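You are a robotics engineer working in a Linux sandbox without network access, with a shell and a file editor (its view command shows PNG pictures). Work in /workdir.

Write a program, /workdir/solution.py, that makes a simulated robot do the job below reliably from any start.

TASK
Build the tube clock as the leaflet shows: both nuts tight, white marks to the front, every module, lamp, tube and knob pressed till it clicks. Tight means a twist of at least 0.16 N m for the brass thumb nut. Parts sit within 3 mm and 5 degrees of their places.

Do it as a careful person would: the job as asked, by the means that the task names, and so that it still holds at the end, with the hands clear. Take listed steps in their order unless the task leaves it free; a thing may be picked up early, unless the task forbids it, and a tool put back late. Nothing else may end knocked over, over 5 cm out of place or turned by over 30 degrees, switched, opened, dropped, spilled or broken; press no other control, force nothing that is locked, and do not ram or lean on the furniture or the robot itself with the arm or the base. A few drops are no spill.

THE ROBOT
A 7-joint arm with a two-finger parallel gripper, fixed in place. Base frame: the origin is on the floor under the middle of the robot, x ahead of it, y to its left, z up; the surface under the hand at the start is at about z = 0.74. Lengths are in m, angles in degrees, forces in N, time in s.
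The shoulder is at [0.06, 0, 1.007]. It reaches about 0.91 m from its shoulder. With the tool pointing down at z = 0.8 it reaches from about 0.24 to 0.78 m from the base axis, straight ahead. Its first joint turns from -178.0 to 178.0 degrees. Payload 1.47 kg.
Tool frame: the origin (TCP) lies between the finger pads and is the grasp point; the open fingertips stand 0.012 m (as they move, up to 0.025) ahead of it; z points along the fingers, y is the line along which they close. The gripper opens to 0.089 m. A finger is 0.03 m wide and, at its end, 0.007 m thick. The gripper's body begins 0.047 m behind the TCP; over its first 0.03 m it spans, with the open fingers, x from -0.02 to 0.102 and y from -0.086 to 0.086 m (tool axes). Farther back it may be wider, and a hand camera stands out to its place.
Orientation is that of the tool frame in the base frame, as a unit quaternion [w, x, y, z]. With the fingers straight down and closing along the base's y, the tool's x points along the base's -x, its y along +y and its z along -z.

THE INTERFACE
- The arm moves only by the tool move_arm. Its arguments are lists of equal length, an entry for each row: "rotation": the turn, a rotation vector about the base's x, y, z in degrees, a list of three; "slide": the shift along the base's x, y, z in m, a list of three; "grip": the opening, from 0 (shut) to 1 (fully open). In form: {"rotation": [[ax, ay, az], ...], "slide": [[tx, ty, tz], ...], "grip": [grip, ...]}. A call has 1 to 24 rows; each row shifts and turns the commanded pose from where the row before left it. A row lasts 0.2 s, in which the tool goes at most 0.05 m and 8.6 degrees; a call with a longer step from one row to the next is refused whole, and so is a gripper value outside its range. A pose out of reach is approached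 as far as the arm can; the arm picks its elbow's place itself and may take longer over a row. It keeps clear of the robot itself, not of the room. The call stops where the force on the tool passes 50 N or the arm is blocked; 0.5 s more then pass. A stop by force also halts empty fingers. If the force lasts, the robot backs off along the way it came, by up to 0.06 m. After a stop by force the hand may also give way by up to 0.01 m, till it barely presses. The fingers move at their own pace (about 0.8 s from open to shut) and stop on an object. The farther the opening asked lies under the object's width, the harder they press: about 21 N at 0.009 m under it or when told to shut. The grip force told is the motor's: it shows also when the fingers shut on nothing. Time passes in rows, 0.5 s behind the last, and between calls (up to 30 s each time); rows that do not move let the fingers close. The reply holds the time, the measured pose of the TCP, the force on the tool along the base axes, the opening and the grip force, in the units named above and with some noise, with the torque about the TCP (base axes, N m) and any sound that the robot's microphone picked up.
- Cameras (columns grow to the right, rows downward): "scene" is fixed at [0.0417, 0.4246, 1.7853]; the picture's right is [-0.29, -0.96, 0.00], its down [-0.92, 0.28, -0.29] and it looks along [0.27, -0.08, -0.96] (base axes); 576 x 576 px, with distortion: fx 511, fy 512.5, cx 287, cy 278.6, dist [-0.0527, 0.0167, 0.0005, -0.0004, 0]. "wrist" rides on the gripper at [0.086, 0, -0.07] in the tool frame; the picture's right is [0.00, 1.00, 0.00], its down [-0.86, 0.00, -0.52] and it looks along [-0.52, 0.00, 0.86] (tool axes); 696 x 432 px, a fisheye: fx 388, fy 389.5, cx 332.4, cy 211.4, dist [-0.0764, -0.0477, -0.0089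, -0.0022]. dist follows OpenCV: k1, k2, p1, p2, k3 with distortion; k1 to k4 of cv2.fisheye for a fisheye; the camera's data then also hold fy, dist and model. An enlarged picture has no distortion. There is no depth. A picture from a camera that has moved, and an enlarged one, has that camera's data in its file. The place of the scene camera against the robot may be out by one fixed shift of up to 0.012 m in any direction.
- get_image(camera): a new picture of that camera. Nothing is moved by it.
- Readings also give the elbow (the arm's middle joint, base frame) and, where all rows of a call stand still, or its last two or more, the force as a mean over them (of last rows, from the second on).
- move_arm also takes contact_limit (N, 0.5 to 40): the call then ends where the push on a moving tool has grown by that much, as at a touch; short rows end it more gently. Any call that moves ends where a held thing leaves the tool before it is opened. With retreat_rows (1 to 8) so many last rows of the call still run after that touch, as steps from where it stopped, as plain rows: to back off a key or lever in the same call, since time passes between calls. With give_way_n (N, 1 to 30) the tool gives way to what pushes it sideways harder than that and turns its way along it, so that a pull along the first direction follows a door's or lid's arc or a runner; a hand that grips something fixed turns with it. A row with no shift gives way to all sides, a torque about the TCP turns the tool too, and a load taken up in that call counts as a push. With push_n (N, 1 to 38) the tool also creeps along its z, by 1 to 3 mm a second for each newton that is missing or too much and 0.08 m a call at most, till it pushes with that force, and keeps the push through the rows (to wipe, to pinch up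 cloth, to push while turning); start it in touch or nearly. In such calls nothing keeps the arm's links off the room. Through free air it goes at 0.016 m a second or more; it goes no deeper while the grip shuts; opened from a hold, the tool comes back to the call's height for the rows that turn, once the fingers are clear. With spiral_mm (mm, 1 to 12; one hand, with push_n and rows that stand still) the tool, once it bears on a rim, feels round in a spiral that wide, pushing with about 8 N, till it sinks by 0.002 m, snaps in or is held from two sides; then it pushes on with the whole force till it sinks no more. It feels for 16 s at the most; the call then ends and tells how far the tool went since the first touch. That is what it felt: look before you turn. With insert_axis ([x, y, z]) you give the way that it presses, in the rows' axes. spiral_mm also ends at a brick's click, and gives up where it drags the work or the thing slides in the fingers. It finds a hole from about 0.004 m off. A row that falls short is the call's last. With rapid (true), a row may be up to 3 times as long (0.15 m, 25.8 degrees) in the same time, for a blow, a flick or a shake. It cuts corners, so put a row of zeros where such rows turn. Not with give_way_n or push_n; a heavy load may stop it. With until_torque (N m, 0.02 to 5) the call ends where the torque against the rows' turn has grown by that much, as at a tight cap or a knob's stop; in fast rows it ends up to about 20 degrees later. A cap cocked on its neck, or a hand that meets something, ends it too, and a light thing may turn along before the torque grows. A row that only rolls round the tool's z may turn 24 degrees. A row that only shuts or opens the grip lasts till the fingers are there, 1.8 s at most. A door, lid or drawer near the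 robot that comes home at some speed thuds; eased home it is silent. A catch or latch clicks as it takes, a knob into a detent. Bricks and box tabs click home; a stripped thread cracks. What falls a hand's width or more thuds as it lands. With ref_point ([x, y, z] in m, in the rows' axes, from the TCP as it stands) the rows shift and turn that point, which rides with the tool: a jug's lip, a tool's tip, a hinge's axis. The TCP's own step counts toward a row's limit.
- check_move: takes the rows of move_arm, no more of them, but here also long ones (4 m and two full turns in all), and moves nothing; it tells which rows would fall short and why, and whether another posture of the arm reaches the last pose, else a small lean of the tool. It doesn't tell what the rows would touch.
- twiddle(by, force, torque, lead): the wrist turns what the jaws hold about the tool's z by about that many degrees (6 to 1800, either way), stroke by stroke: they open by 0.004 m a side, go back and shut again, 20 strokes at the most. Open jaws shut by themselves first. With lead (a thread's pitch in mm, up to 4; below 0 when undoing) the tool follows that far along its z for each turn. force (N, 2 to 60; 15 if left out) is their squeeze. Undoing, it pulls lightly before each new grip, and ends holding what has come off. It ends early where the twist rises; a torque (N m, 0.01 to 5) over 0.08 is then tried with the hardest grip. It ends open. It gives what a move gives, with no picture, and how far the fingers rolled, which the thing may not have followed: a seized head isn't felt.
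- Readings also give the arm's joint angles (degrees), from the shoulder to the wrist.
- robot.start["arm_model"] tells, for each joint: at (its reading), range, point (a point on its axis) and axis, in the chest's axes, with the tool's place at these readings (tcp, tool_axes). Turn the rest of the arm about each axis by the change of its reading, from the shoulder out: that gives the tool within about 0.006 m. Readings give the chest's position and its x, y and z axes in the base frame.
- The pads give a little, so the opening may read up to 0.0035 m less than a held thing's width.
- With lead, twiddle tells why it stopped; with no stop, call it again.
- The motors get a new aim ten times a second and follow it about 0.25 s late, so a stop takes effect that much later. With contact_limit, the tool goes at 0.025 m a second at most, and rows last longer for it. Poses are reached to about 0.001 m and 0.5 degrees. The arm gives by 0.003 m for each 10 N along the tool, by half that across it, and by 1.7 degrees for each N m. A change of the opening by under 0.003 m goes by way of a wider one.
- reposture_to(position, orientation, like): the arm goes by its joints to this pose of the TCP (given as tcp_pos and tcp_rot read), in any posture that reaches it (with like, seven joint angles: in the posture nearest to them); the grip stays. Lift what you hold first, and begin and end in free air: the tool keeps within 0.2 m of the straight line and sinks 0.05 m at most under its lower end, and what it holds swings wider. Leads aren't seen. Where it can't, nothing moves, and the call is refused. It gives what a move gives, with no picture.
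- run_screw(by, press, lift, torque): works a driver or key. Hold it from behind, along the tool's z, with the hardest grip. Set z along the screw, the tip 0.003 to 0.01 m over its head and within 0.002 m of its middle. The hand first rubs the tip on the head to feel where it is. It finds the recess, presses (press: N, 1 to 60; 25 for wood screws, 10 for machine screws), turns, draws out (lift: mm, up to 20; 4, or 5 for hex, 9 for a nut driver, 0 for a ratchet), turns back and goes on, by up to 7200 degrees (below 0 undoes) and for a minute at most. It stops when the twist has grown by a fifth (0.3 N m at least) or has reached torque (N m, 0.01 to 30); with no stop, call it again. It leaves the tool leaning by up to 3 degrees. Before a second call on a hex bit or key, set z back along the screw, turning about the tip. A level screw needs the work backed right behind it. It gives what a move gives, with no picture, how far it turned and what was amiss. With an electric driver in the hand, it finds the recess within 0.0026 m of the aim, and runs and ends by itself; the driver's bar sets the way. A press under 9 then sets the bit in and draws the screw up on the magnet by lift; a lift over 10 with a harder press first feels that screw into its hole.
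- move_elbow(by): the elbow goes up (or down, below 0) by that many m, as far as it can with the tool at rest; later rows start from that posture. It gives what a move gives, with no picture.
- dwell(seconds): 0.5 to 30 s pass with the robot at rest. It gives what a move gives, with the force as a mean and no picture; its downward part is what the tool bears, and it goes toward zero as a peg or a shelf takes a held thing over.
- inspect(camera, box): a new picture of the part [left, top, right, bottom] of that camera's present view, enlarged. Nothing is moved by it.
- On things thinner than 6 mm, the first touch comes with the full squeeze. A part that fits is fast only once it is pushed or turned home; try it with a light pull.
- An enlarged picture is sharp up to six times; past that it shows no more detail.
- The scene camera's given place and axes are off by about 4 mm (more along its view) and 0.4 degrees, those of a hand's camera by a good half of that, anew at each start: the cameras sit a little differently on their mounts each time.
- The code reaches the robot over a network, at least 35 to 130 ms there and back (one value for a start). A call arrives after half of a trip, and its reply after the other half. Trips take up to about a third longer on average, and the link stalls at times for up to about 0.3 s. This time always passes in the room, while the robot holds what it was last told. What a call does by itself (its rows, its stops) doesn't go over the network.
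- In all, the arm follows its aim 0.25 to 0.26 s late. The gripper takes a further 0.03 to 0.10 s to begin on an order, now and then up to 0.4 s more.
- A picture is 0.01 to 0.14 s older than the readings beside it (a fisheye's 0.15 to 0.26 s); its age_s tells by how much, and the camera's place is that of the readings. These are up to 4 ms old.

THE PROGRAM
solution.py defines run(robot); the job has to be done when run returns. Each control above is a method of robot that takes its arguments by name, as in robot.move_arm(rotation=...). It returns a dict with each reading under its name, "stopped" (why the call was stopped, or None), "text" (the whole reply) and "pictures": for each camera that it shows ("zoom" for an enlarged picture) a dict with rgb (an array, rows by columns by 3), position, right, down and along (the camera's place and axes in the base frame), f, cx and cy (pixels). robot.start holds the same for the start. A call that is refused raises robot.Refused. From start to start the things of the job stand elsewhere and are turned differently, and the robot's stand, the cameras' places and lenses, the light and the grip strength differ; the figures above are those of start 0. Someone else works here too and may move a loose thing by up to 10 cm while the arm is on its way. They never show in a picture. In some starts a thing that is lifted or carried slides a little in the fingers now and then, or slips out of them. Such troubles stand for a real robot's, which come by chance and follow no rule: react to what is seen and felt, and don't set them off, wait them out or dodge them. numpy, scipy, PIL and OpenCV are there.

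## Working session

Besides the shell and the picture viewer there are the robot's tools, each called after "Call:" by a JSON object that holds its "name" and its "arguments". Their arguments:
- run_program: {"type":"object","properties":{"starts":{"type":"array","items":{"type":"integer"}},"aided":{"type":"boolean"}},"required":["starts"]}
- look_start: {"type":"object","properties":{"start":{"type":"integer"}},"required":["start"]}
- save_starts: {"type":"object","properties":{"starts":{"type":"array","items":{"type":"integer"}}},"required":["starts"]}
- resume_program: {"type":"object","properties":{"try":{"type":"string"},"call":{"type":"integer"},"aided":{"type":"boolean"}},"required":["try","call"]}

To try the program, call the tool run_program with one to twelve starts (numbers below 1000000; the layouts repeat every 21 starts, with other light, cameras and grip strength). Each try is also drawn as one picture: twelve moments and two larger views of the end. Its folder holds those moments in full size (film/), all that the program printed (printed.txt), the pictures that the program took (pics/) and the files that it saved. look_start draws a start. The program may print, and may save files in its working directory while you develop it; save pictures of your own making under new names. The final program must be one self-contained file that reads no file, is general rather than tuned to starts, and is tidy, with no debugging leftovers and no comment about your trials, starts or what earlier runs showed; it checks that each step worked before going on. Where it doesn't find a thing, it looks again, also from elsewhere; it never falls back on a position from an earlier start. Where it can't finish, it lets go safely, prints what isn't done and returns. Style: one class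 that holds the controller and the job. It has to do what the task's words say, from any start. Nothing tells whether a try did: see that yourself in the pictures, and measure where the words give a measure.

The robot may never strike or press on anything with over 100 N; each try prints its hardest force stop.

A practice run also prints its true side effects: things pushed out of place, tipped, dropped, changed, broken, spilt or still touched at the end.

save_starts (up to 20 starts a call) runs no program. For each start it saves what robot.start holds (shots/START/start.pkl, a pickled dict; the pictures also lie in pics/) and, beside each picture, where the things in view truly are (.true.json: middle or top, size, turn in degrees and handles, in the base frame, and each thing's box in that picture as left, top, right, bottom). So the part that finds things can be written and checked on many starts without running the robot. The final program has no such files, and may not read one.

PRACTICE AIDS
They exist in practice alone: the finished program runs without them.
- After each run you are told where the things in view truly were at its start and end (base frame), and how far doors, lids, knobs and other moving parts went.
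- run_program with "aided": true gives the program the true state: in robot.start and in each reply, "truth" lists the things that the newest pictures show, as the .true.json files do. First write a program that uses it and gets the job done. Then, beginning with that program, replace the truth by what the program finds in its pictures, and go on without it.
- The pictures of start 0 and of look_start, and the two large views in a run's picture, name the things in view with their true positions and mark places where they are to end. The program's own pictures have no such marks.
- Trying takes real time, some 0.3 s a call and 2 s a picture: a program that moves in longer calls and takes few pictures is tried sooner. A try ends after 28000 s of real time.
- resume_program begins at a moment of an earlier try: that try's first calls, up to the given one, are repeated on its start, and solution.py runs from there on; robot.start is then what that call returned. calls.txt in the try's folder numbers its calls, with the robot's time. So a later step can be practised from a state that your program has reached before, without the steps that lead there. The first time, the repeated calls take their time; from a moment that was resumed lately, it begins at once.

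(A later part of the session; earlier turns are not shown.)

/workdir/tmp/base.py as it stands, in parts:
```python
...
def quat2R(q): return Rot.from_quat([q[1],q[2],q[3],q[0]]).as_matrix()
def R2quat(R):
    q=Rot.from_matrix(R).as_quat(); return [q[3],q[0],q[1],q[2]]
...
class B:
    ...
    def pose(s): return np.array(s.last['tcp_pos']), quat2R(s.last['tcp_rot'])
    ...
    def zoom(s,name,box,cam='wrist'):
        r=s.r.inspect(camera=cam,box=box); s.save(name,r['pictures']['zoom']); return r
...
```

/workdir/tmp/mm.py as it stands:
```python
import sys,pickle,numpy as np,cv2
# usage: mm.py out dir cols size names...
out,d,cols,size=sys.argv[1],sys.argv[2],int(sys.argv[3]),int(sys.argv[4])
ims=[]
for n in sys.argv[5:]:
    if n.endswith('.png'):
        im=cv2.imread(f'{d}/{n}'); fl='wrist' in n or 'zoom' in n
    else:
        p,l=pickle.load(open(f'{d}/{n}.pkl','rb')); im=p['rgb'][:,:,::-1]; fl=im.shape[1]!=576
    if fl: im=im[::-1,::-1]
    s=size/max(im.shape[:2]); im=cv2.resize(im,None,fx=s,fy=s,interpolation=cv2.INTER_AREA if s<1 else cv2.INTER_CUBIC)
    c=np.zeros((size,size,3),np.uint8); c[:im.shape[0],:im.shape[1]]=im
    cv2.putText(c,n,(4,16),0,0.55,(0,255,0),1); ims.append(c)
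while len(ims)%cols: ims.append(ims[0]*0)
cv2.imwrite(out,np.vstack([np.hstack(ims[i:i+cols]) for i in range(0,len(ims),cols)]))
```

View /workdir/tmp/a.png

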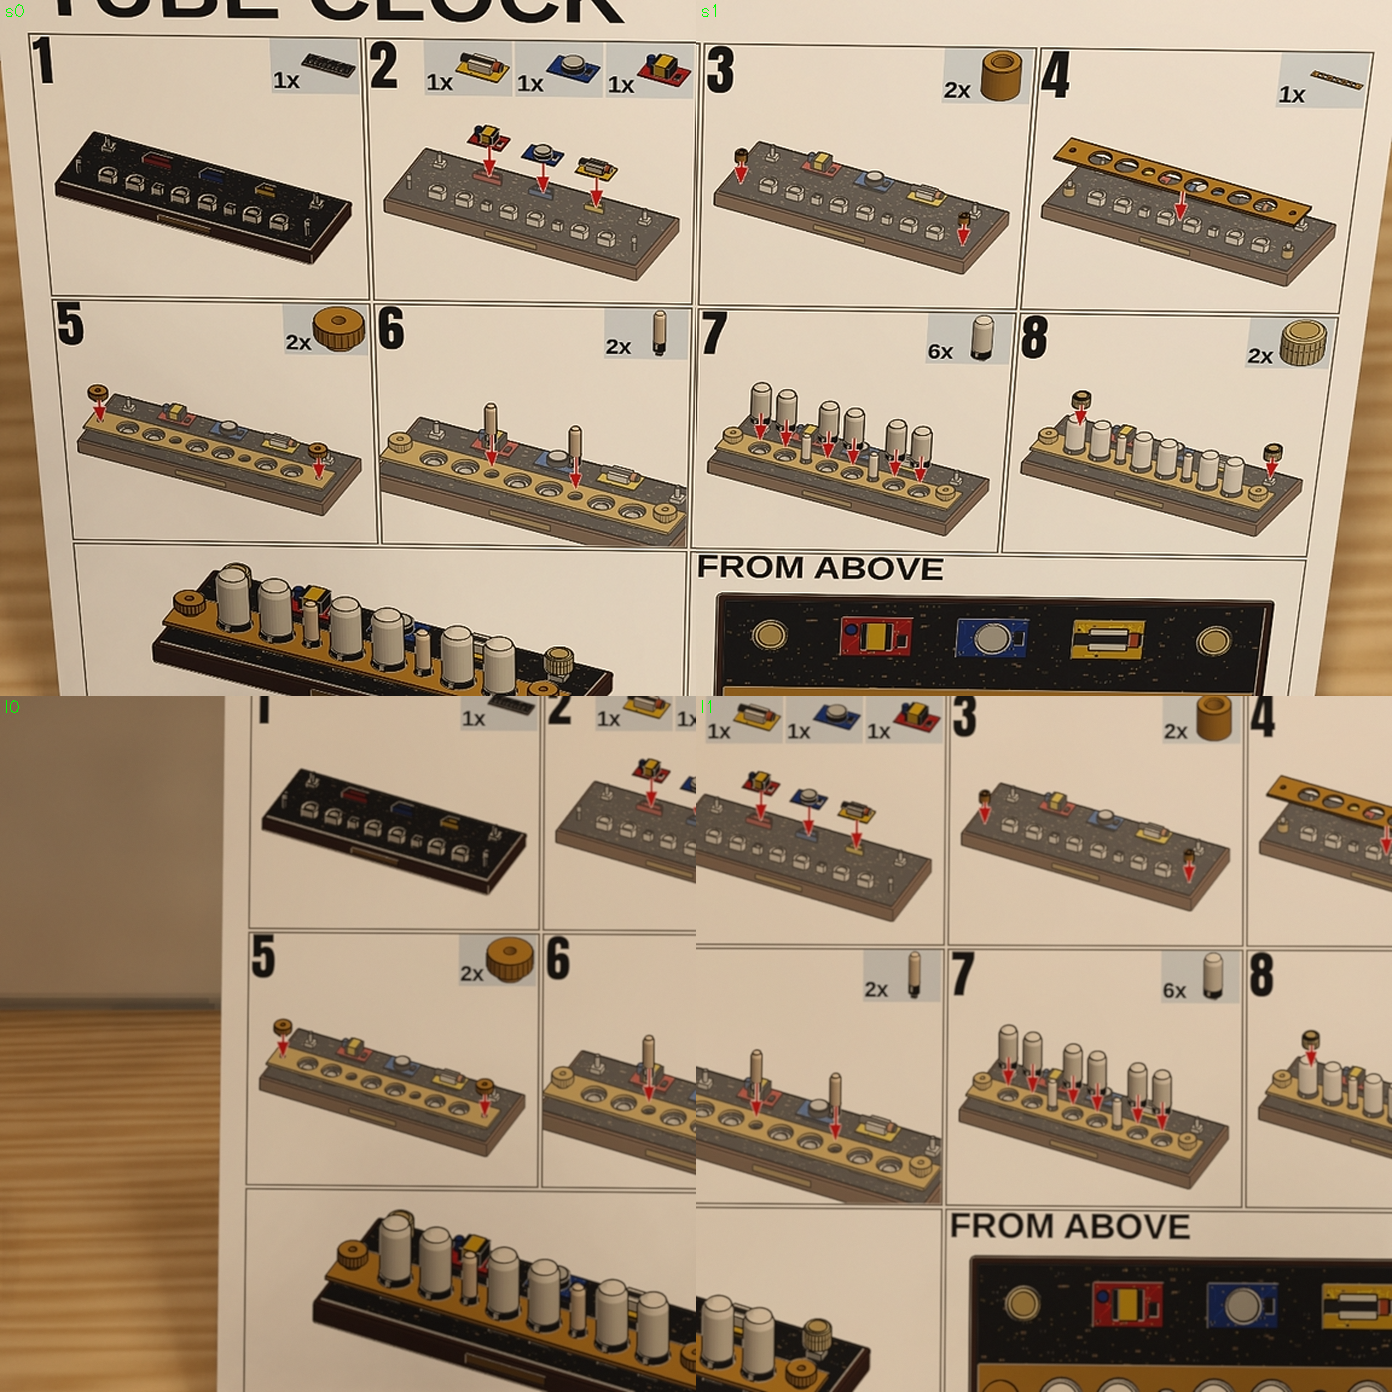

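View /workdir/tmp/b.png

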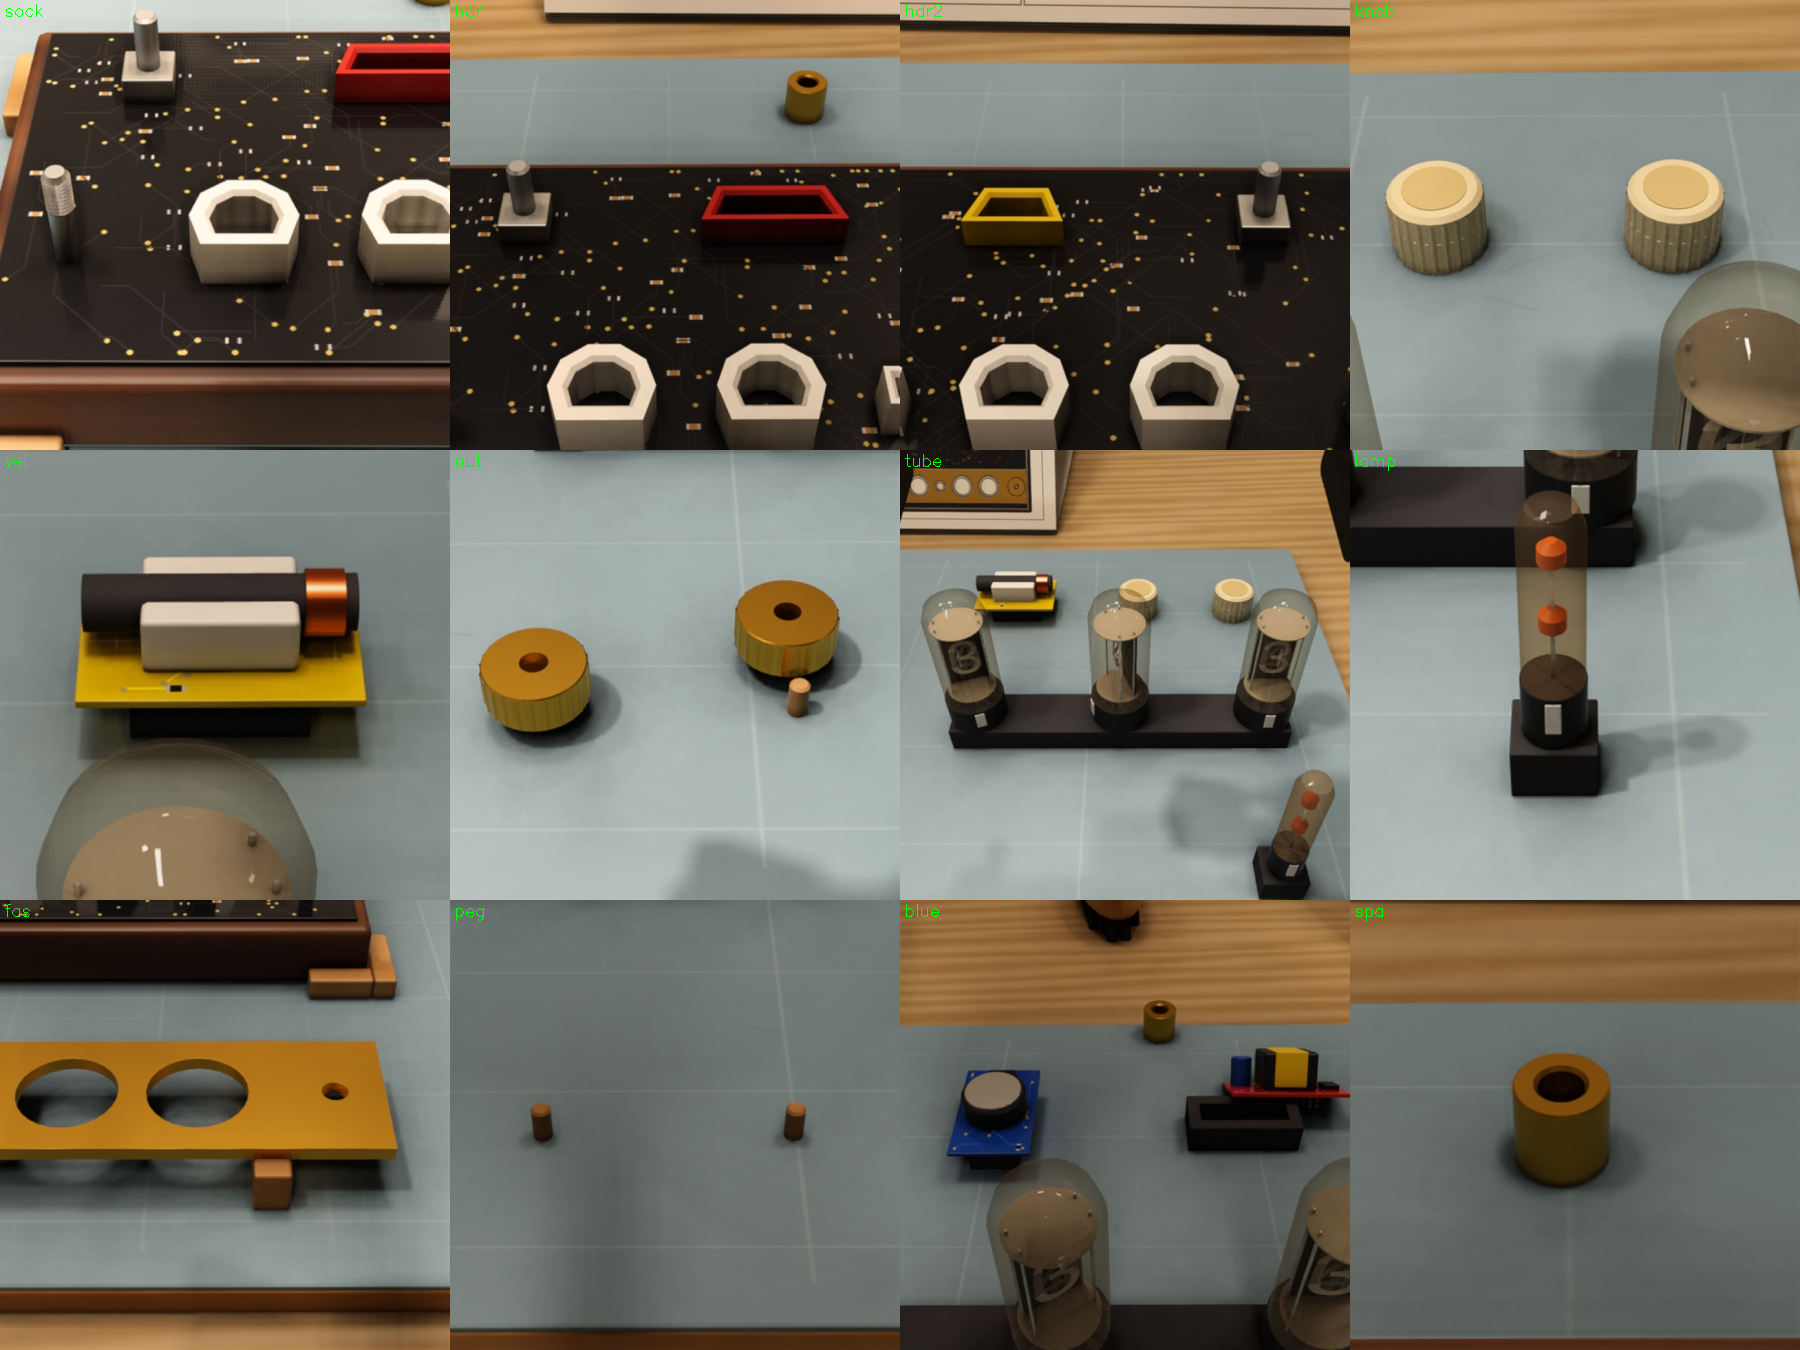

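```bash
cd /workdir; pip list 2>/dev/null | head -40; cat tmp/base.py > solution.py; cat >> solution.py <<'E'
def spx(pic,P):
    v=np.array(P)-pic['position']; z=v@pic['along']
    return np.array([pic['cx']+pic['f']*(v@pic['right'])/z,pic['cy']+pic['f']*(v@pic['down'])/z]),z
def run(robot):
    b=B(robot,(0.281,0.309),-45)
    sc=robot.start['pictures']['scene']
    P=np.array([0.5,0.02,0.95])
    def shot(name,off,size):
        p,R=b.pose(); u,z=spx(sc,p+R@np.array(off)); h=sc['f']*size/z/2
        b.zoom(name,[int(max(0,u[0]-h)),int(max(0,u[1]-h)),int(min(576,u[0]+h)),int(min(576,u[1]+h))],'scene')
        print(name,b.last['tcp_pos'],b.last['width'],b.last['joint angles'])
    v=P-sc['position']; v/=np.linalg.norm(v)
    # tool z square to the line of sight
    z=np.array([0,0,-1.]); z-=v*(z@v); z/=np.linalg.norm(z); s=np.cross(z,v)
    Ra=np.column_stack([v,s,z]); Rb=np.column_stack([-s,v,z]); Rc=np.column_stack([s,-v,z])
    def rep(R):
        b.last=robot.reposture_to(position=list(P),orientation=R2quat(R)); print(b.last['text'])
    rep(Ra)
    for g in (1,0.6,0.35,0.16,0):
        b.last=robot.move_arm(rotation=[[0,0,0]],slide=[[0,0,0]],grip=[g]); 
        shot(f'a{int(g*100)}',[0,0,-0.04],0.2)
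        b.zoom(f'wa{int(g*100)}',[180,200,490,432])
    shot('abig',[0,0,-0.14],0.42)
    rep(Rc)
    shot('c0',[0.03,0,-0.04],0.2); shot('cbig',[0.03,0,-0.14],0.42); shot('ctip',[0,0,0],0.09)
    rep(np.column_stack([-v,-s,z]))
    shot('dbig',[0,0,-0.14],0.42)
E
```

```text
(no output)
```

Call:
{"name": "run_program", "arguments": {"starts": [8]}}

```text
start 8: the program ran to its end; ended at 14 s after 23 calls; force stops 0; side effects: none; picture: runs/006_start8/film.png
truly, at the start (base frame, m): brass spacer middle [0.089, 0.416, 0.747], turned -170.0 degrees; brass spacer middle [-0.006, 0.641, 0.747], turned 94.0 degrees; gold fascia middle [0.281, 0.309, 0.768], turned -45.0 degrees; brass thumb nut middle [0.46, 0.134, 0.76], turned -45.0 degrees; brass thumb nut middle [0.502, 0.092, 0.76], turned -45.0 degrees; digit tube middle [0.194, 0.576, 0.793], turned -45.0 degrees; digit tube middle [0.148, 0.622, 0.793], turned -10.0 degrees; digit tube middle [0.102, 0.668, 0.793], turned -95.0 degrees; digit tube middle [0.548, 0.223, 0.793], turned -25.0 degrees; digit tube middle [0.621, 0.239, 0.765], turned 135.0 degrees; digit tube middle [0.642, 0.199, 0.765], turned 149.0 degrees; colon lamp middle [0.053, 0.612, 0.787], turned -45.0 degrees; colon lamp middle [0.583, 0.081, 0.787], turned -45.0 degrees; red power module middle [0.254, 0.644, 0.768], turned -45.0 degrees; blue timer module middle [0.191, 0.707, 0.766], turned 45.0 degrees; yellow receiver module middle [0.615, 0.283, 0.767], turned -45.0 degrees
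truly, at the end (base frame, m): brass spacer middle [0.089, 0.416, 0.747], turned -170.0 degrees; brass spacer middle [-0.006, 0.641, 0.747], turned 94.0 degrees; gold fascia middle [0.281, 0.309, 0.768], turned -45.0 degrees; brass thumb nut middle [0.46, 0.134, 0.76], turned -45.0 degrees; brass thumb nut middle [0.502, 0.092, 0.76], turned -45.0 degrees; digit tube middle [0.194, 0.576, 0.793], turned -45.0 degrees; digit tube middle [0.148, 0.622, 0.793], turned -10.0 degrees; digit tube middle [0.102, 0.668, 0.793], turned -95.0 degrees; digit tube middle [0.548, 0.223, 0.793], turned -25.0 degrees; digit tube middle [0.621, 0.239, 0.765], turned 135.0 degrees; digit tube middle [0.642, 0.199, 0.765], turned 149.0 degrees; colon lamp middle [0.053, 0.612, 0.787], turned -45.0 degrees; colon lamp middle [0.583, 0.081, 0.787], turned -45.0 degrees; red power module middle [0.254, 0.644, 0.768], turned -45.0 degrees; blue timer module middle [0.191, 0.707, 0.766], turned 45.0 degrees; yellow receiver module middle [0.615, 0.283, 0.767], turned -45.0 degrees
clock: 2.7
tcp_pos: [0.5005, 0.0203, 0.9504]
tcp_rot: [0.219, 0.717, 0.609, -0.261]
wrist_force: [-0.1, 0.4, -0.1]
ft_torque: [0.0, -0.01, 0.0]
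width: 0.089
grip_force: 0.1
joint angles: [35.2, 9.5, -16.2, 113.0, -32.2, 80.8, -50.1]
elbow: [0.148, 0.0434, 1.2886]
chest position: [-0.0001, 0.0001, 1.0071]
chest axes: [[1.0, 0.0, 0.0], [0.0, 1.0, 0.0], [0.0, 0.0, 1.0]]
a100 [0.5003, 0.0206, 0.9504] 0.089 [35.2, 9.5, -16.1, 113.0, -32.2, 80.8, -50.2]
a60 [0.5005, 0.0205, 0.9503] 0.0528 [35.2, 9.4, -16.1, 113.2, -32.3, 80.5, -49.9]
a35 [0.5001, 0.0204, 0.9503] 0.0308 [35.2, 9.3, -16.1, 113.3, -32.3, 80.5, -49.8]
a16 [0.5, 0.0204, 0.9503] 0.0138 [35.2, 9.3, -16.1, 113.3, -32.3, 80.5, -49.8]
a0 [0.5, 0.0204, 0.9503] 0.0 [35.2, 9.3, -16.1, 113.3, -32.3, 80.5, -49.8]
abig [0.5, 0.0204, 0.9503] 0.0 [35.2, 9.3, -16.1, 113.3, -32.3, 80.5, -49.8]
clock: 11.1
tcp_pos: [0.5003, 0.0203, 0.9503]
tcp_rot: [0.337, 0.938, -0.077, -0.029]
wrist_force: [-0.3, 0.6, 1.1]
ft_torque: [-0.03, 0.01, -0.04]
width: 0.0
grip_force: 22.6
joint angles: [38.6, 9.5, -19.9, 113.2, -31.6, 80.3, 39.5]
elbow: [0.147, 0.0459, 1.2848]
chest position: [-0.0001, 0.0001, 1.0071]
chest axes: [[1.0, 0.0, 0.0], [0.0, 1.0, 0.0], [0.0, 0.0, 1.0]]
c0 [0.5003, 0.0203, 0.9503] 0.0 [38.6, 9.5, -19.9, 113.2, -31.6, 80.3, 39.5]
cbig [0.5003, 0.0203, 0.9503] 0.0 [38.6, 9.5, -19.9, 113.2, -31.6, 80.3, 39.5]
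ctip [0.5003, 0.0203, 0.9503] 0.0 [38.6, 9.5, -19.9, 113.2, -31.6, 80.3, 39.5]
clock: 13.8
tcp_pos: [0.5, 0.0201, 0.95]
tcp_rot: [-0.26, -0.609, 0.717, -0.219]
wrist_force: [0.2, -0.3, 0.0]
ft_torque: [0.02, -0.03, 0.04]
width: 0.0
grip_force: 22.3
joint angles: [42.3, 9.7, -23.8, 113.3, -31.0, 80.0, 129.2]
elbow: [0.1459, 0.0476, 1.291]
chest position: [-0.0001, 0.0001, 1.0071]
chest axes: [[1.0, 0.0, 0.0], [0.0, 1.0, 0.0], [0.0, 0.0, 1.0]]
dbig [0.5, 0.0201, 0.95] 0.0 [42.3, 9.7, -23.8, 113.3, -31.0, 80.0, 129.2]
```

```bash
cd /workdir; ls runs
```

```text
002_start1
004_start7
005_start7
006_start8
```

```bash
cd /workdir; python3 - <<'E'
import pickle,numpy as np,cv2,sys
sys.path.insert(0,'tmp')
from base import *
d='runs/006_start8/'
def rect(name,ax,lo,hi,ppm):
    p,l=pickle.load(open(d+name+'.pkl','rb')); P=np.array(l['tcp_pos']); R=quat2R(l['tcp_rot'])
    W=int((hi[0]-lo[0])*ppm); H=int((hi[1]-lo[1])*ppm)
    u,v=np.meshgrid(lo[0]+(np.arange(W)+.5)/ppm,lo[1]+(np.arange(H)+.5)/ppm)
    X=P+u[...,None]*R[:,ax]/1000+v[...,None]*R[:,2]/1000-p['position']
    z=X@p['along']
    im=cv2.remap(p['rgb'][:,:,::-1],(p['cx']+p['f']*(X@p['right'])/z).astype('f4'),(p['cy']+p['f']*(X@p['down'])/z).astype('f4'),cv2.INTER_CUBIC)
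    im=(255*(im/255.)**0.6).astype('u1')
    st=20 if ppm>2 else 50
    for a in range(-300,300,st):
        x=int((a-lo[0])*ppm); y=int((a-lo[1])*ppm)
        o=im.copy(); cv2.line(o,(x,0),(x,H),(0,255,0),1); cv2.line(o,(0,y),(W,y),(0,255,0),1); im=cv2.addWeighted(im,.7,o,.3,0)
        cv2.putText(im,str(a),(x+2,12),0,.4,(0,0,255),1); cv2.putText(im,str(a),(2,y-2),0,.4,(0,0,255),1)
    return im
a=[rect(n,1,(-90,-130),(90,50),3) for n in ('a100','a35','a0')]
b=[rect('c0',0,(-50,-130),(130,50),3),rect('cbig',0,(-150,-310),(210,50),1.5),rect('abig',1,(-180,-310),(180,50),1.5)]
cv2.imwrite('tmp/a.png',np.vstack([np.hstack(a),np.hstack(b)]))
E
python3 tmp/mm.py tmp/b.png runs/006_start8 4 400 ctip wa100 wa35 wa0
```

```text
(no output)
```

View /workdir/tmp/a.png

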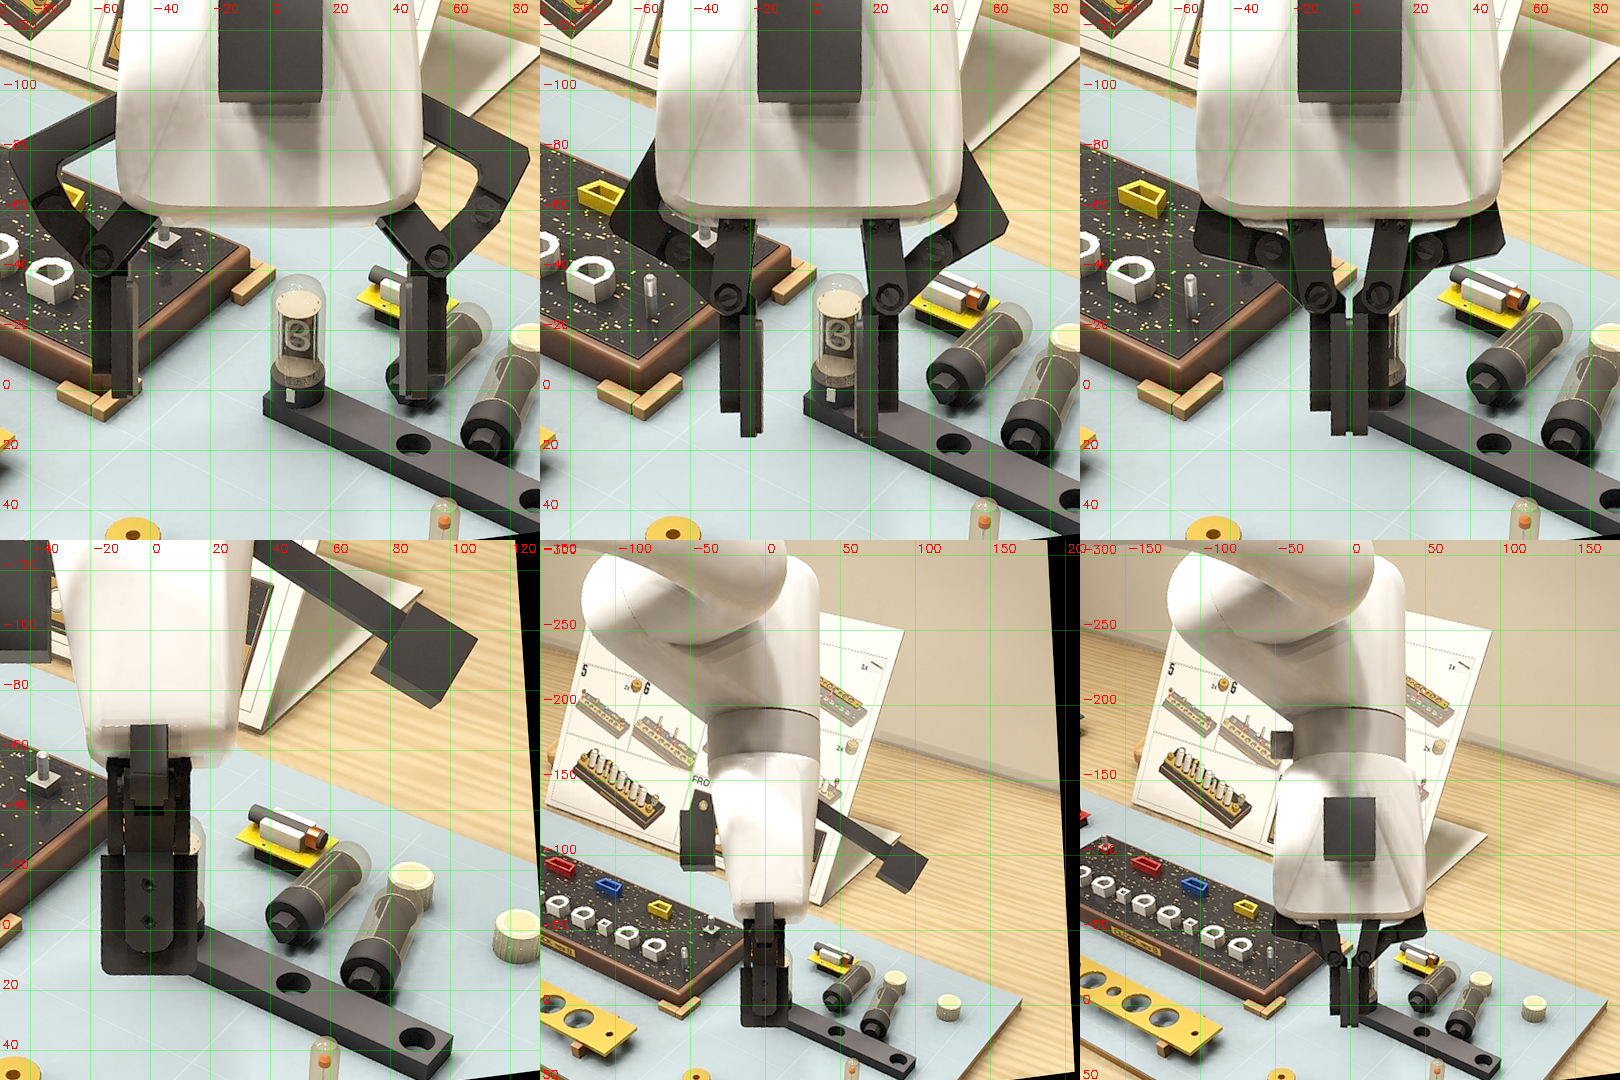

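View /workdir/tmp/b.png

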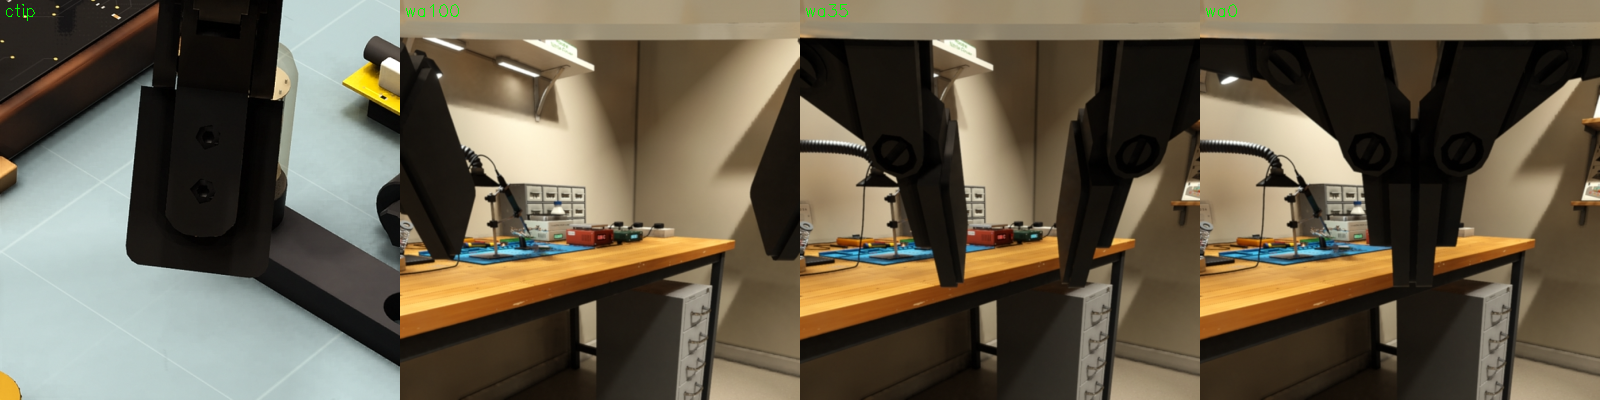

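Call:
{"name": "save_starts", "arguments": {"starts": [21,22,23,24,25,26,27,28,29,30,31,32,33,34,35,36,37,38,39,40]}}

```text
shots/21: start.pkl, pics/000_scene.true.json, pics/000_wrist.true.json
shots/22: start.pkl, pics/000_scene.true.json, pics/000_wrist.true.json
shots/23: start.pkl, pics/000_scene.true.json, pics/000_wrist.true.json
shots/24: start.pkl, pics/000_scene.true.json, pics/000_wrist.true.json
shots/25: start.pkl, pics/000_scene.true.json, pics/000_wrist.true.json
shots/26: start.pkl, pics/000_scene.true.json, pics/000_wrist.true.json
shots/27: start.pkl, pics/000_scene.true.json, pics/000_wrist.true.json
shots/28: start.pkl, pics/000_scene.true.json, pics/000_wrist.true.json
shots/29: start.pkl, pics/000_scene.true.json, pics/000_wrist.true.json
shots/30: start.pkl, pics/000_scene.true.json, pics/000_wrist.true.json
shots/31: start.pkl, pics/000_scene.true.json, pics/000_wrist.true.json
shots/32: start.pkl, pics/000_scene.true.json, pics/000_wrist.true.json
shots/33: start.pkl, pics/000_scene.true.json, pics/000_wrist.true.json
shots/34: start.pkl, pics/000_scene.true.json, pics/000_wrist.true.json
shots/35: start.pkl, pics/000_scene.true.json, pics/000_wrist.true.json
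shots/36: start.pkl, pics/000_scene.true.json, pics/000_wrist.true.json
shots/37: start.pkl, pics/000_scene.true.json, pics/000_wrist.true.json
shots/38: start.pkl, pics/000_scene.true.json, pics/000_wrist.true.json
shots/39: start.pkl, pics/000_scene.true.json, pics/000_wrist.true.json
shots/40: start.pkl, pics/000_scene.true.json, pics/000_wrist.true.json
```

```bash
cd /workdir; cat > tmp/tab2.py <<'E'
import json, numpy as np, pickle,sys,os
home={'nut':[(250,3),(310,3)],'tub':[(x,128) for x in (-380,-315,-250,250,315,380)],'lam':[(-375,53),(375,53)],'red':[(-255,218)],'blu':[(-345,218)],'yel':[(255,218)],'spa':[(-250,3),(-310,3)],'kno':[(325,218),(380,218)],'fas':[(0,0)]}
for i in range(int(sys.argv[1]),int(sys.argv[2])):
    if not os.path.exists(f'shots/{i}'): continue
    T={}
    for c in ['scene','wrist']:
        for t in json.load(open(f'shots/{i}/pics/000_{c}.true.json'))['things']:
            T[(t['name'],tuple(t['centre']))]=t
    f=[t for t in json.load(open(f'shots/{i%21}/pics/000_scene.true.json'))['things'] if t['name']=='gold fascia'][0]
    if i%21==2: f={'yaw':-45,'centre':[0.175,0.344]}
    a=np.radians(f['yaw']); R=np.array([[np.cos(a),np.sin(a)],[-np.sin(a),np.cos(a)]])
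    c=np.array(f['centre'][:2])
    s=''
    for t in T.values():
        p=R@(np.array(t['centre'][:2])-c)*1000
        n=t['name'].split()[-1][:3] if 'module' not in t['name'] else t['name'][:3]
        if min(np.hypot(*(p-h)) for h in home[n])<3 and t['tilt']<2: continue
        s+=f"{n}({p[0]:.0f},{p[1]:.0f},{t['centre'][2]*1000:.0f}|{(t['yaw']-f['yaw']+180)%360-180:.0f},{t['tilt']}) "
    print(i,s)
E
python3 tmp/tab2.py 2 3; python3 tmp/tab2.py 21 41
```

```text
2 spa(-64,275,759|46,0) spa(-204,184,759|-129,0) fas(1,-58,752|-179,23) nut(240,-16,760|-110,0) nut(291,-1,760|65,0) 
21 spa(-207,70,759|103,0) spa(-162,228,759|8,0) tub(-308,68,765|-180,91) yel(274,202,762|-152,32) 
22 spa(-338,310,747|-53,0) spa(-416,-32,759|-46,0) blu(-328,239,761|146,32) 
23 spa(-64,275,759|46,0) spa(-204,184,759|-129,0) fas(1,-58,752|-179,23) nut(240,-16,760|-110,0) nut(291,-1,760|65,0) 
24 spa(-235,254,759|-86,0) spa(-349,-21,759|-99,0) tub(243,59,765|154,91) tub(279,64,765|-1,91) blu(-322,231,761|-102,32) 
25 spa(-48,246,759|-3,0) spa(-118,230,759|-100,0) tub(-197,136,776|-37,65) 
26 spa(-163,49,759|174,0) spa(-308,240,759|-42,0) nut(319,-9,760|179,0) 
27 spa(-218,-22,759|-162,0) spa(-274,-70,747|11,0) nut(244,-16,760|-55,0) tub(254,183,776|18,64) 
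28 spa(-51,252,759|153,0) spa(-284,279,759|26,0) nut(308,20,760|126,0) red(-237,235,763|-1,33) 
29 spa(-211,-60,747|-125,0) tub(290,191,765|-180,90) tub(333,177,765|-166,91) kno(322,224,761|3,0) 
30 spa(-300,-74,747|-2,90) spa(-233,-14,759|80,0) nut(268,-11,760|-43,0) 
31 spa(-344,-51,759|134,0) spa(-448,89,747|89,90) 
32 spa(-345,44,759|-86,0) spa(-210,122,759|70,0) nut(269,23,760|18,0) blu(-324,228,761|-84,32) 
33 spa(-419,146,759|101,0) spa(-340,1,759|147,0) 
34 spa(-349,-71,747|179,90) spa(-261,282,759|-63,0) 
35 spa(-95,-62,747|167,0) spa(-216,-20,759|-54,0) nut(322,-15,760|-99,0) 
36 spa(14,-59,747|68,0) spa(-338,76,759|160,0) nut(295,1,760|-41,0) tub(-446,74,753|-179,91) tub(255,43,765|138,90) lam(-368,43,787|5,26) 
37 spa(-376,-68,747|-179,90) spa(-134,245,759|-36,0) tub(-290,192,765|0,91) yel(272,236,762|-36,33) 
38 spa(-303,269,759|-32,0) spa(-392,187,759|-93,0) 
39 spa(-400,88,759|-6,0) spa(-121,275,759|-179,0) red(-257,235,764|0,34) 
40 spa(-295,-26,759|66,0) spa(-424,-1,759|153,0) nut(264,-16,760|-91,0) tub(-315,66,765|-5,90) yel(268,199,762|19,32) 
```

```bash
mkdir -p /workdir/src; cd /workdir/src; cat > p0_math.py <<'E'
import itertools

import cv2
import numpy as np
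from scipy.spatial.transform import Rotation

# ---------------------------------------------------------------------------
# Frames. Lengths are in mm and angles in degrees; a pose is a 4 x 4 matrix.
# ---------------------------------------------------------------------------
X, Y, Z = np.eye(3)


def unit(v):
    v = np.asarray(v, float)
    return v / (np.linalg.norm(v, axis=-1, keepdims=True) + 1e-12)


def wrap(angle):
    return (angle + 180.0) % 360.0 - 180.0


def heading(v):
    return np.degrees(np.arctan2(v[..., 1], v[..., 0]))


def angle_between(a, b):
    return np.degrees(np.arccos(np.clip(np.sum(unit(a) * unit(b), axis=-1), -1, 1)))


def pose(at=(0, 0, 0), axes=None):
    T = np.eye(4)
    T[:3, 3] = at
    if axes is not None:
        T[:3, :3] = axes
    return T


def shift(x=0.0, y=0.0, z=0.0):
    return pose((x, y, z))


def turn(axis, angle=1.0):
    return pose(axes=Rotation.from_rotvec(np.asarray(axis, float) * angle, degrees=True).as_matrix())


def turn_of(T):
    return Rotation.from_matrix(T[..., :3, :3]).as_rotvec(degrees=True)


def swing(a, b):
    """The shortest turn that takes direction a to direction b."""
    return turn(unit(np.cross(a, b)), angle_between(a, b))


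def nudge(step):
    """A pose from three shifts and a rotation vector."""
    return pose(step[:3]) @ turn(step[3:])


def inv(T):
    return np.linalg.inv(T)


def apply(T, points):
    return np.asarray(points, float) @ np.swapaxes(T[..., :3, :3], -1, -2) + (
        T[:3, 3] if T.ndim == 2 else T[..., None, :3, 3])


def moved(T, by):
    return pose(by) @ T


# The tool pointing down, with its camera on the +x side.
DOWN = turn(X, 180)
# The hand camera's nominal place on the tool (x right, y down, z along).
MOUNT = pose((85.5, 0, -70.4), np.array([[0, 1, 0], [-0.856, 0, -0.517], [-0.517, 0, 0.856]]).T)
E
cat > dev_arm.py <<'E'
import pickle
class Arm:
    def __init__(self, robot):
        self.robot=robot; self.reply=robot.start; self.kit=np.eye(4); self.opening=89.0
        self.mount=MOUNT.copy(); self.n=0
        m=robot.start.get('arm_model') or pickle.load(open('/workdir/shots/0/start.pkl','rb'))['arm_model']
        chest=pose(np.array(robot.start['chest position'])*1000,np.array(robot.start['chest axes']).T)
        self.zero=np.array(m['at']); self.limits=np.array(m['range'])
        self.pivots=apply(chest,np.array(m['point'])*1000); self.axes=unit(np.array(m['axis'])@chest[:3,:3].T)
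        self.tool_at_zero=chest@pose(np.array(m['tcp'])*1000,np.array(m['tool_axes']).T)
        self.lens=robot.start['pictures']['wrist']
    def tool(self):
        w,x,y,z=self.reply['tcp_rot']
        return inv(self.kit)@pose(np.array(self.reply['tcp_pos'])*1000,Rotation.from_quat([x,y,z,w]).as_matrix())
    def forward(self,q):
        T=np.tile(np.eye(4),(len(q),1,1)); pivots=[];axes=[]
        for j in range(7):
            pivots.append(T[:,:3,:3]@self.pivots[j]+T[:,:3,3]); axes.append(T[:,:3,:3]@self.axes[j])
            J=np.tile(np.eye(4),(len(q),1,1))
            J[:,:3,:3]=Rotation.from_rotvec(np.outer(q[:,j]-self.zero[j],self.axes[j]),degrees=True).as_matrix()
            J[:,:3,3]=self.pivots[j]-J[:,:3,:3]@self.pivots[j]
            T=T@J
        return T@self.tool_at_zero,np.stack(pivots,1),np.stack(axes,1)
    def joints_for(self,tools):
        goal=self.kit@np.asarray(tools)
        side=heading(goal[:,:3,3]-200*goal[:,:3,2]-self.pivots[0])
        q=np.tile([0.,15,0,95,0,65,0],(len(goal),1)); q[:,0]=side; q[:,6]=wrap(side-heading(goal[:,:3,0]))
        free=[0,1,3,4,5,6]
        for _ in range(25):
            T,pivots,axes=self.forward(q)
            miss=np.hstack([goal[:,:3,3]-T[:,:3,3],5*turn_of(goal@inv(T))])
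            J=np.concatenate([np.radians(np.cross(axes,T[:,None,:3,3]-pivots)),5*axes],2)[:,free]
            step=np.linalg.solve(J@J.transpose(0,2,1)+0.02*np.eye(6),J@miss[...,None])[...,0]
            q[:,free]+=step/np.maximum(1,np.abs(step).max(1,keepdims=True)/25)
        q[:,6]=wrap(q[:,6])
        return q,np.linalg.norm(miss,axis=1)<1
    def send(self,path,**kw):
        T=self.kit@np.asarray(path)
        slide=np.diff(T[:,:3,3],axis=0)/1000; rot=turn_of(T[1:]@inv(T[:-1]))
        for i in range(0,len(slide),24):
            self.reply=self.robot.move_arm(rotation=rot[i:i+24].tolist(),slide=slide[i:i+24].tolist(),grip=[min(1,self.opening/89)]*len(slide[i:i+24]),**kw)
            if self.reply['stopped']:
                print('STOP',self.reply['stopped']); return False
        return True
    def go(self,goal,step=45,rest=2,**kw):
        start=self.tool()
        lean=swing(start[:3,2],goal[:3,2])
        roll=turn_of(inv(lean@start)@goal)[2]
        q,_=self.joints_for([start,goal])
        now=self.reply['joint angles'][6]
        want=q[1,6]-(now+wrap(q[0,6]-now))-(q[1,0]-q[0,0])
        roll=want+wrap(roll-want)
        d=goal[:3,3]-start[:3,3]; lv=turn_of(lean)
        n=int(max(np.linalg.norm(d)/step,(np.linalg.norm(lv)+abs(roll))/8.3))+1
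        path=[pose(start[:3,3]+d*s,(turn(lv,s)@start@turn(Z,roll*s))[:3,:3]) for s in np.linspace(0,1,n+1)]
        return self.send(path+[path[-1]]*rest,**kw)
    def grip(self,w):
        self.opening=w
        self.reply=self.robot.move_arm(rotation=[[0,0,0]],slide=[[0,0,0]],grip=[min(1,w/89)])
        return self.reply['width']*1000
    def view_pose(self,P,dist,side,tilt,off=0):
        """camera on the 'side' heading from P, tilt from the vertical"""
        cam=pose(P)@turn(Z,side)@turn(Y,tilt)@shift(z=dist)@turn(Y,off)@pose(axes=np.array([[0,-1,0],[-1,0,0],[0,0,-1.]]).T)
        return cam@inv(MOUNT)
    def shot(self,P,size,name=None):
        v=apply(inv(self.tool()@self.mount),P); L=self.lens
        u=cv2.fisheye.projectPoints(v.reshape(1,1,3),np.zeros(3),np.zeros(3),np.array([[L['f'],0,L['cx']],[0,L['fy'],L['cy']],[0,0,1]]),np.array(L['dist']))[0].ravel()
        h=min(max(L['f']*size/np.linalg.norm(v)/2,20),215); u=np.clip(u,h,[696-h,432-h])
        box=[int(u[0]-h),int(u[1]-h),int(u[0]+h),int(u[1]+h)]
        r=self.robot.inspect(camera='wrist',box=box); p=r['pictures']['zoom']; p['box']=box
        self.n+=1
        pickle.dump((p,{k:v for k,v in r.items() if k!='pictures'},self.reply['width']),open(f'{name or self.n}.pkl','wb'))
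        return p
E
cat > ../tmp/e1.py <<'E'
def run(robot):
    a=Arm(robot); a.kit=pose((316,274,752))@turn(Z,-45)@shift(y=128)
    a.go(moved(a.tool(),(0,0,-20)))
    def look(P,dist,side,tilt,shots,off=0):
        T=a.view_pose(P,dist,side,tilt,off); q,ok=a.joints_for([T])
        if not ok[0] or abs(q[0,6])>172: print('skip',P,side,np.round(q[0]),ok); return
        S=a.tool()
        if np.linalg.norm(S[:2,3]-T[:2,3])>60 and min(S[2,3],T[2,3])<130:
            a.go(moved(S,(0,0,max(0,130-S[2,3]))),rest=0); a.go(moved(T,(0,0,max(0,130-T[2,3]))),rest=0)
        a.go(T); e=inv(T)@a.tool()
        print(np.round(q[0]),a.reply['joint angles'],np.round(e[:3,3],1),np.round(turn_of(e),2))
        for n,(Q,s) in shots.items(): a.shot(np.array(Q,float),s,n)
    k=0
    for side,tilt,x in [(-60,30,0),(-10,30,0),(60,20,0),(130,25,0),(200,35,0),(240,45,0),(225,5,0),(-45,55,0)]:
        look((x,20,25),230,side,tilt,{f'b{k}l':((-85,20,25),170),f'b{k}r':((85,20,25),170)}); k+=1
    for nm,P,sz,d in [('knob',(325,90,8),45,170),('yel',(255,90,12),70,170),('nut',(250,-125,8),45,170),('tube',(250,0,42),105,220),('lamp',(375,-75,35),90,200),('fas',(110,-128,16),130,200),('red',(-255,90,12),70,170),('blue',(-345,90,12),70,190),('spa',(-340,-127,7),35,170)]:
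        for j,(side,tilt) in enumerate([(-55,45),(215,40),(-20,15)] if P[0]>0 else [(-20,45),(250,45),(-10,25)]):
            look(P,d,side,tilt,{f'{nm}{j}':(P,sz)})
E
cat p0_math.py dev_arm.py ../tmp/e1.py > ../solution.py
```

```text
(no output)
```

Call:
{"name": "run_program", "arguments": {"starts": [12], "aided": true}}

```text
start 12: the program ran to its end; ended at 226 s after 115 calls; force stops 0; side effects: none; picture: runs/008_start12/film.png
truly, at the start (base frame, m): brass spacer middle [0.076, 0.515, 0.759], turned 102.0 degrees; gold fascia middle [0.316, 0.274, 0.768], turned -45.0 degrees; brass thumb nut middle [0.495, 0.099, 0.76], turned -45.0 degrees; brass thumb nut middle [0.537, 0.057, 0.76], turned -45.0 degrees; digit tube middle [0.23, 0.541, 0.793], turned -45.0 degrees; digit tube middle [0.184, 0.587, 0.793], turned -10.0 degrees; digit tube middle [0.138, 0.633, 0.793], turned -95.0 degrees; digit tube middle [0.583, 0.187, 0.793], turned -25.0 degrees; digit tube middle [0.629, 0.142, 0.793], turned -115.0 degrees; digit tube middle [0.675, 0.096, 0.793], turned -45.0 degrees; colon lamp middle [0.088, 0.576, 0.787], turned -45.0 degrees; colon lamp middle [0.619, 0.046, 0.787], turned -45.0 degrees; red power module middle [0.29, 0.608, 0.768], turned -45.0 degrees; blue timer module middle [0.226, 0.672, 0.766], turned 45.0 degrees; yellow receiver module middle [0.65, 0.248, 0.767], turned -45.0 degrees; cream setting knob middle [0.7, 0.198, 0.761], turned -45.0 degrees
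truly, at the end (base frame, m): brass spacer middle [0.076, 0.515, 0.759], turned 102.0 degrees; gold fascia middle [0.316, 0.274, 0.768], turned -45.0 degrees; brass thumb nut middle [0.495, 0.099, 0.76], turned -45.0 degrees; brass thumb nut middle [0.537, 0.057, 0.76], turned -45.0 degrees; digit tube middle [0.23, 0.541, 0.793], turned -45.0 degrees; digit tube middle [0.184, 0.587, 0.793], turned -10.0 degrees; digit tube middle [0.138, 0.633, 0.793], turned -95.0 degrees; digit tube middle [0.583, 0.187, 0.793], turned -25.0 degrees; digit tube middle [0.629, 0.142, 0.793], turned -115.0 degrees; digit tube middle [0.675, 0.096, 0.793], turned -45.0 degrees; colon lamp middle [0.088, 0.576, 0.787], turned -45.0 degrees; colon lamp middle [0.619, 0.046, 0.787], turned -45.0 degrees; red power module middle [0.29, 0.608, 0.768], turned -45.0 degrees; blue timer module middle [0.226, 0.672, 0.766], turned 45.0 degrees; yellow receiver module middle [0.65, 0.248, 0.767], turned -45.0 degrees; cream setting knob middle [0.7, 0.198, 0.761], turned -45.0 degrees
5.7, 6.4, -39.8, 136.4, 28.6, 38.2, 83.6] [ 0.8 -1.5 -1. ] [0.11 0.17 0.04]
[  14.    1.    0.  143.   -8.   28. -149.] [34.4, 1.8, -19.5, 142.4, -6.4, 28.0, -149.8] [0.5 2.7 1.3] [-0.09  0.01 -0.09]
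[ 21.   7.   0. 134. -25.  41. 105.] [51.1, 7.9, -30.5, 134.5, -19.5, 38.8, 101.1] [ 0.6 -0.7  1.3] [0.33 0.01 0.05]
[ 10.  12.   0. 115.  17.  50.  99.] [38.3, 14.4, -30.3, 114.0, 26.3, 51.9, 92.7] [ 1.  -0.6  0.9] [-0.02 -0.08 -0.19]
[  24.    8.    0.  120.   -7.   45. -141.] [25.1, 7.7, -1.5, 120.2, -6.1, 44.7, -141.9] [-0.9 -0.2 -0.6] [-0.5   0.05  0.51]
[ 26.  19.   0. 102. -19.  61. 101.] [54.9, 21.8, -32.8, 102.5, -5.4, 58.5, 91.4] [ 0.5 -0.3 -1.6] [ 0.2   0.14 -0.38]
[ -4.  20.   0. 107.  17.  53.  85.] [26.8, 23.9, -35.2, 105.9, 33.0, 57.9, 75.1] [-0.6 -0.1  0.6] [-0.11 -0.15 -0.17]
[   6.   11.    0.  120.   -4.   40. -161.] [9.5, 11.6, -3.3, 119.7, -2.6, 40.1, -161.5] [-1.9  0.2  1.5] [-0.18  0.02  0.26]
[ 11.  19.   0. 108. -20.  51.  88.] [46.0, 22.7, -39.2, 109.2, -1.6, 48.1, 75.4] [ 1.7  0.3 -0.1] [ 0.4  -0.14 -0.2 ]
[ 21. -15.   0. 154.  21.  36. 105.] [54.7, -18.6, -35.6, 154.4, 2.1, 34.2, 118.2] [ 0.5 -0.4 -0.8] [-0.23  0.19 -0.09]
[  36.  -15.    0.  153.  -11.   37. -125.] [102.8, -35.0, -65.5, 149.3, -51.2, 52.8, -95.2] [-1.4  0.7 -0.5] [-0.08 -0.22  0.25]
[ 39.  -4.   0. 139. -20.  51. 118.] [75.4, -5.1, -35.9, 139.0, -23.8, 51.7, 120.5] [ 0.3 -0.2  1.6] [ 0.17 -0.28 -0.13]
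[ 65.  34.   0.  95.  15.  43. 120.] [81.0, 36.1, -19.4, 93.7, 31.0, 46.6, 110.1] [0.5 0.1 2.6] [-0.15 -0.22 -0.26]
[  73.   34.    0.   95.  -15.   43. -121.] [57.2, 35.5, 19.4, 93.9, -30.1, 46.6, -113.0] [-1.9 -1.2 -1.3] [ 0.09  0.13 -0.14]
[ 71.  47.   0.  68.  -5.  68. 128.] [86.1, 49.6, -23.9, 68.4, 14.1, 68.6, 119.2] [-1.1 -0.1  0.6] [ 0.03 -0.34  0.24]
[ 72.  38.   0.  86.  13.  46. 129.] [85.9, 39.1, -18.5, 86.0, 27.8, 49.3, 120.1] [ 1.1  0.7 -0.3] [ 0.2   0.11 -0.21]
[  82.   41.    0.   81.  -15.   52. -115.] [67.2, 42.3, 20.2, 80.4, -30.9, 54.8, -106.2] [ 1.   1.  -0.2] [-0.33  0.02  0.13]
[ 77.  61.   0.  42.  -5.  82. 133.] [84.6, 62.0, -18.9, 41.0, 11.9, 82.5, 128.0] [-1.1 -0.2  0.1] [0.09 0.02 0.14]
[ 86.  11.   0. 133.  16.  25. 137.] [105.4, 11.5, -19.6, 131.8, 23.2, 27.2, 131.8] [ 0.2 -1.9 -0.5] [-0.13  0.19 -0.01]
[ 94.  15.   0. 124. -21.  38. -94.] [89.1, 15.1, 5.2, 123.5, -23.9, 38.8, -92.6] [-0.8 -0.  -1.2] [ 0.11 -0.46 -0.03]
[ 90.  22.   0. 110.  -4.  53. 148.] [114.9, 25.2, -27.5, 109.3, 9.6, 53.7, 138.1] [-1.5  0.7  1.3] [-0.1   0.13 -0.03]
```

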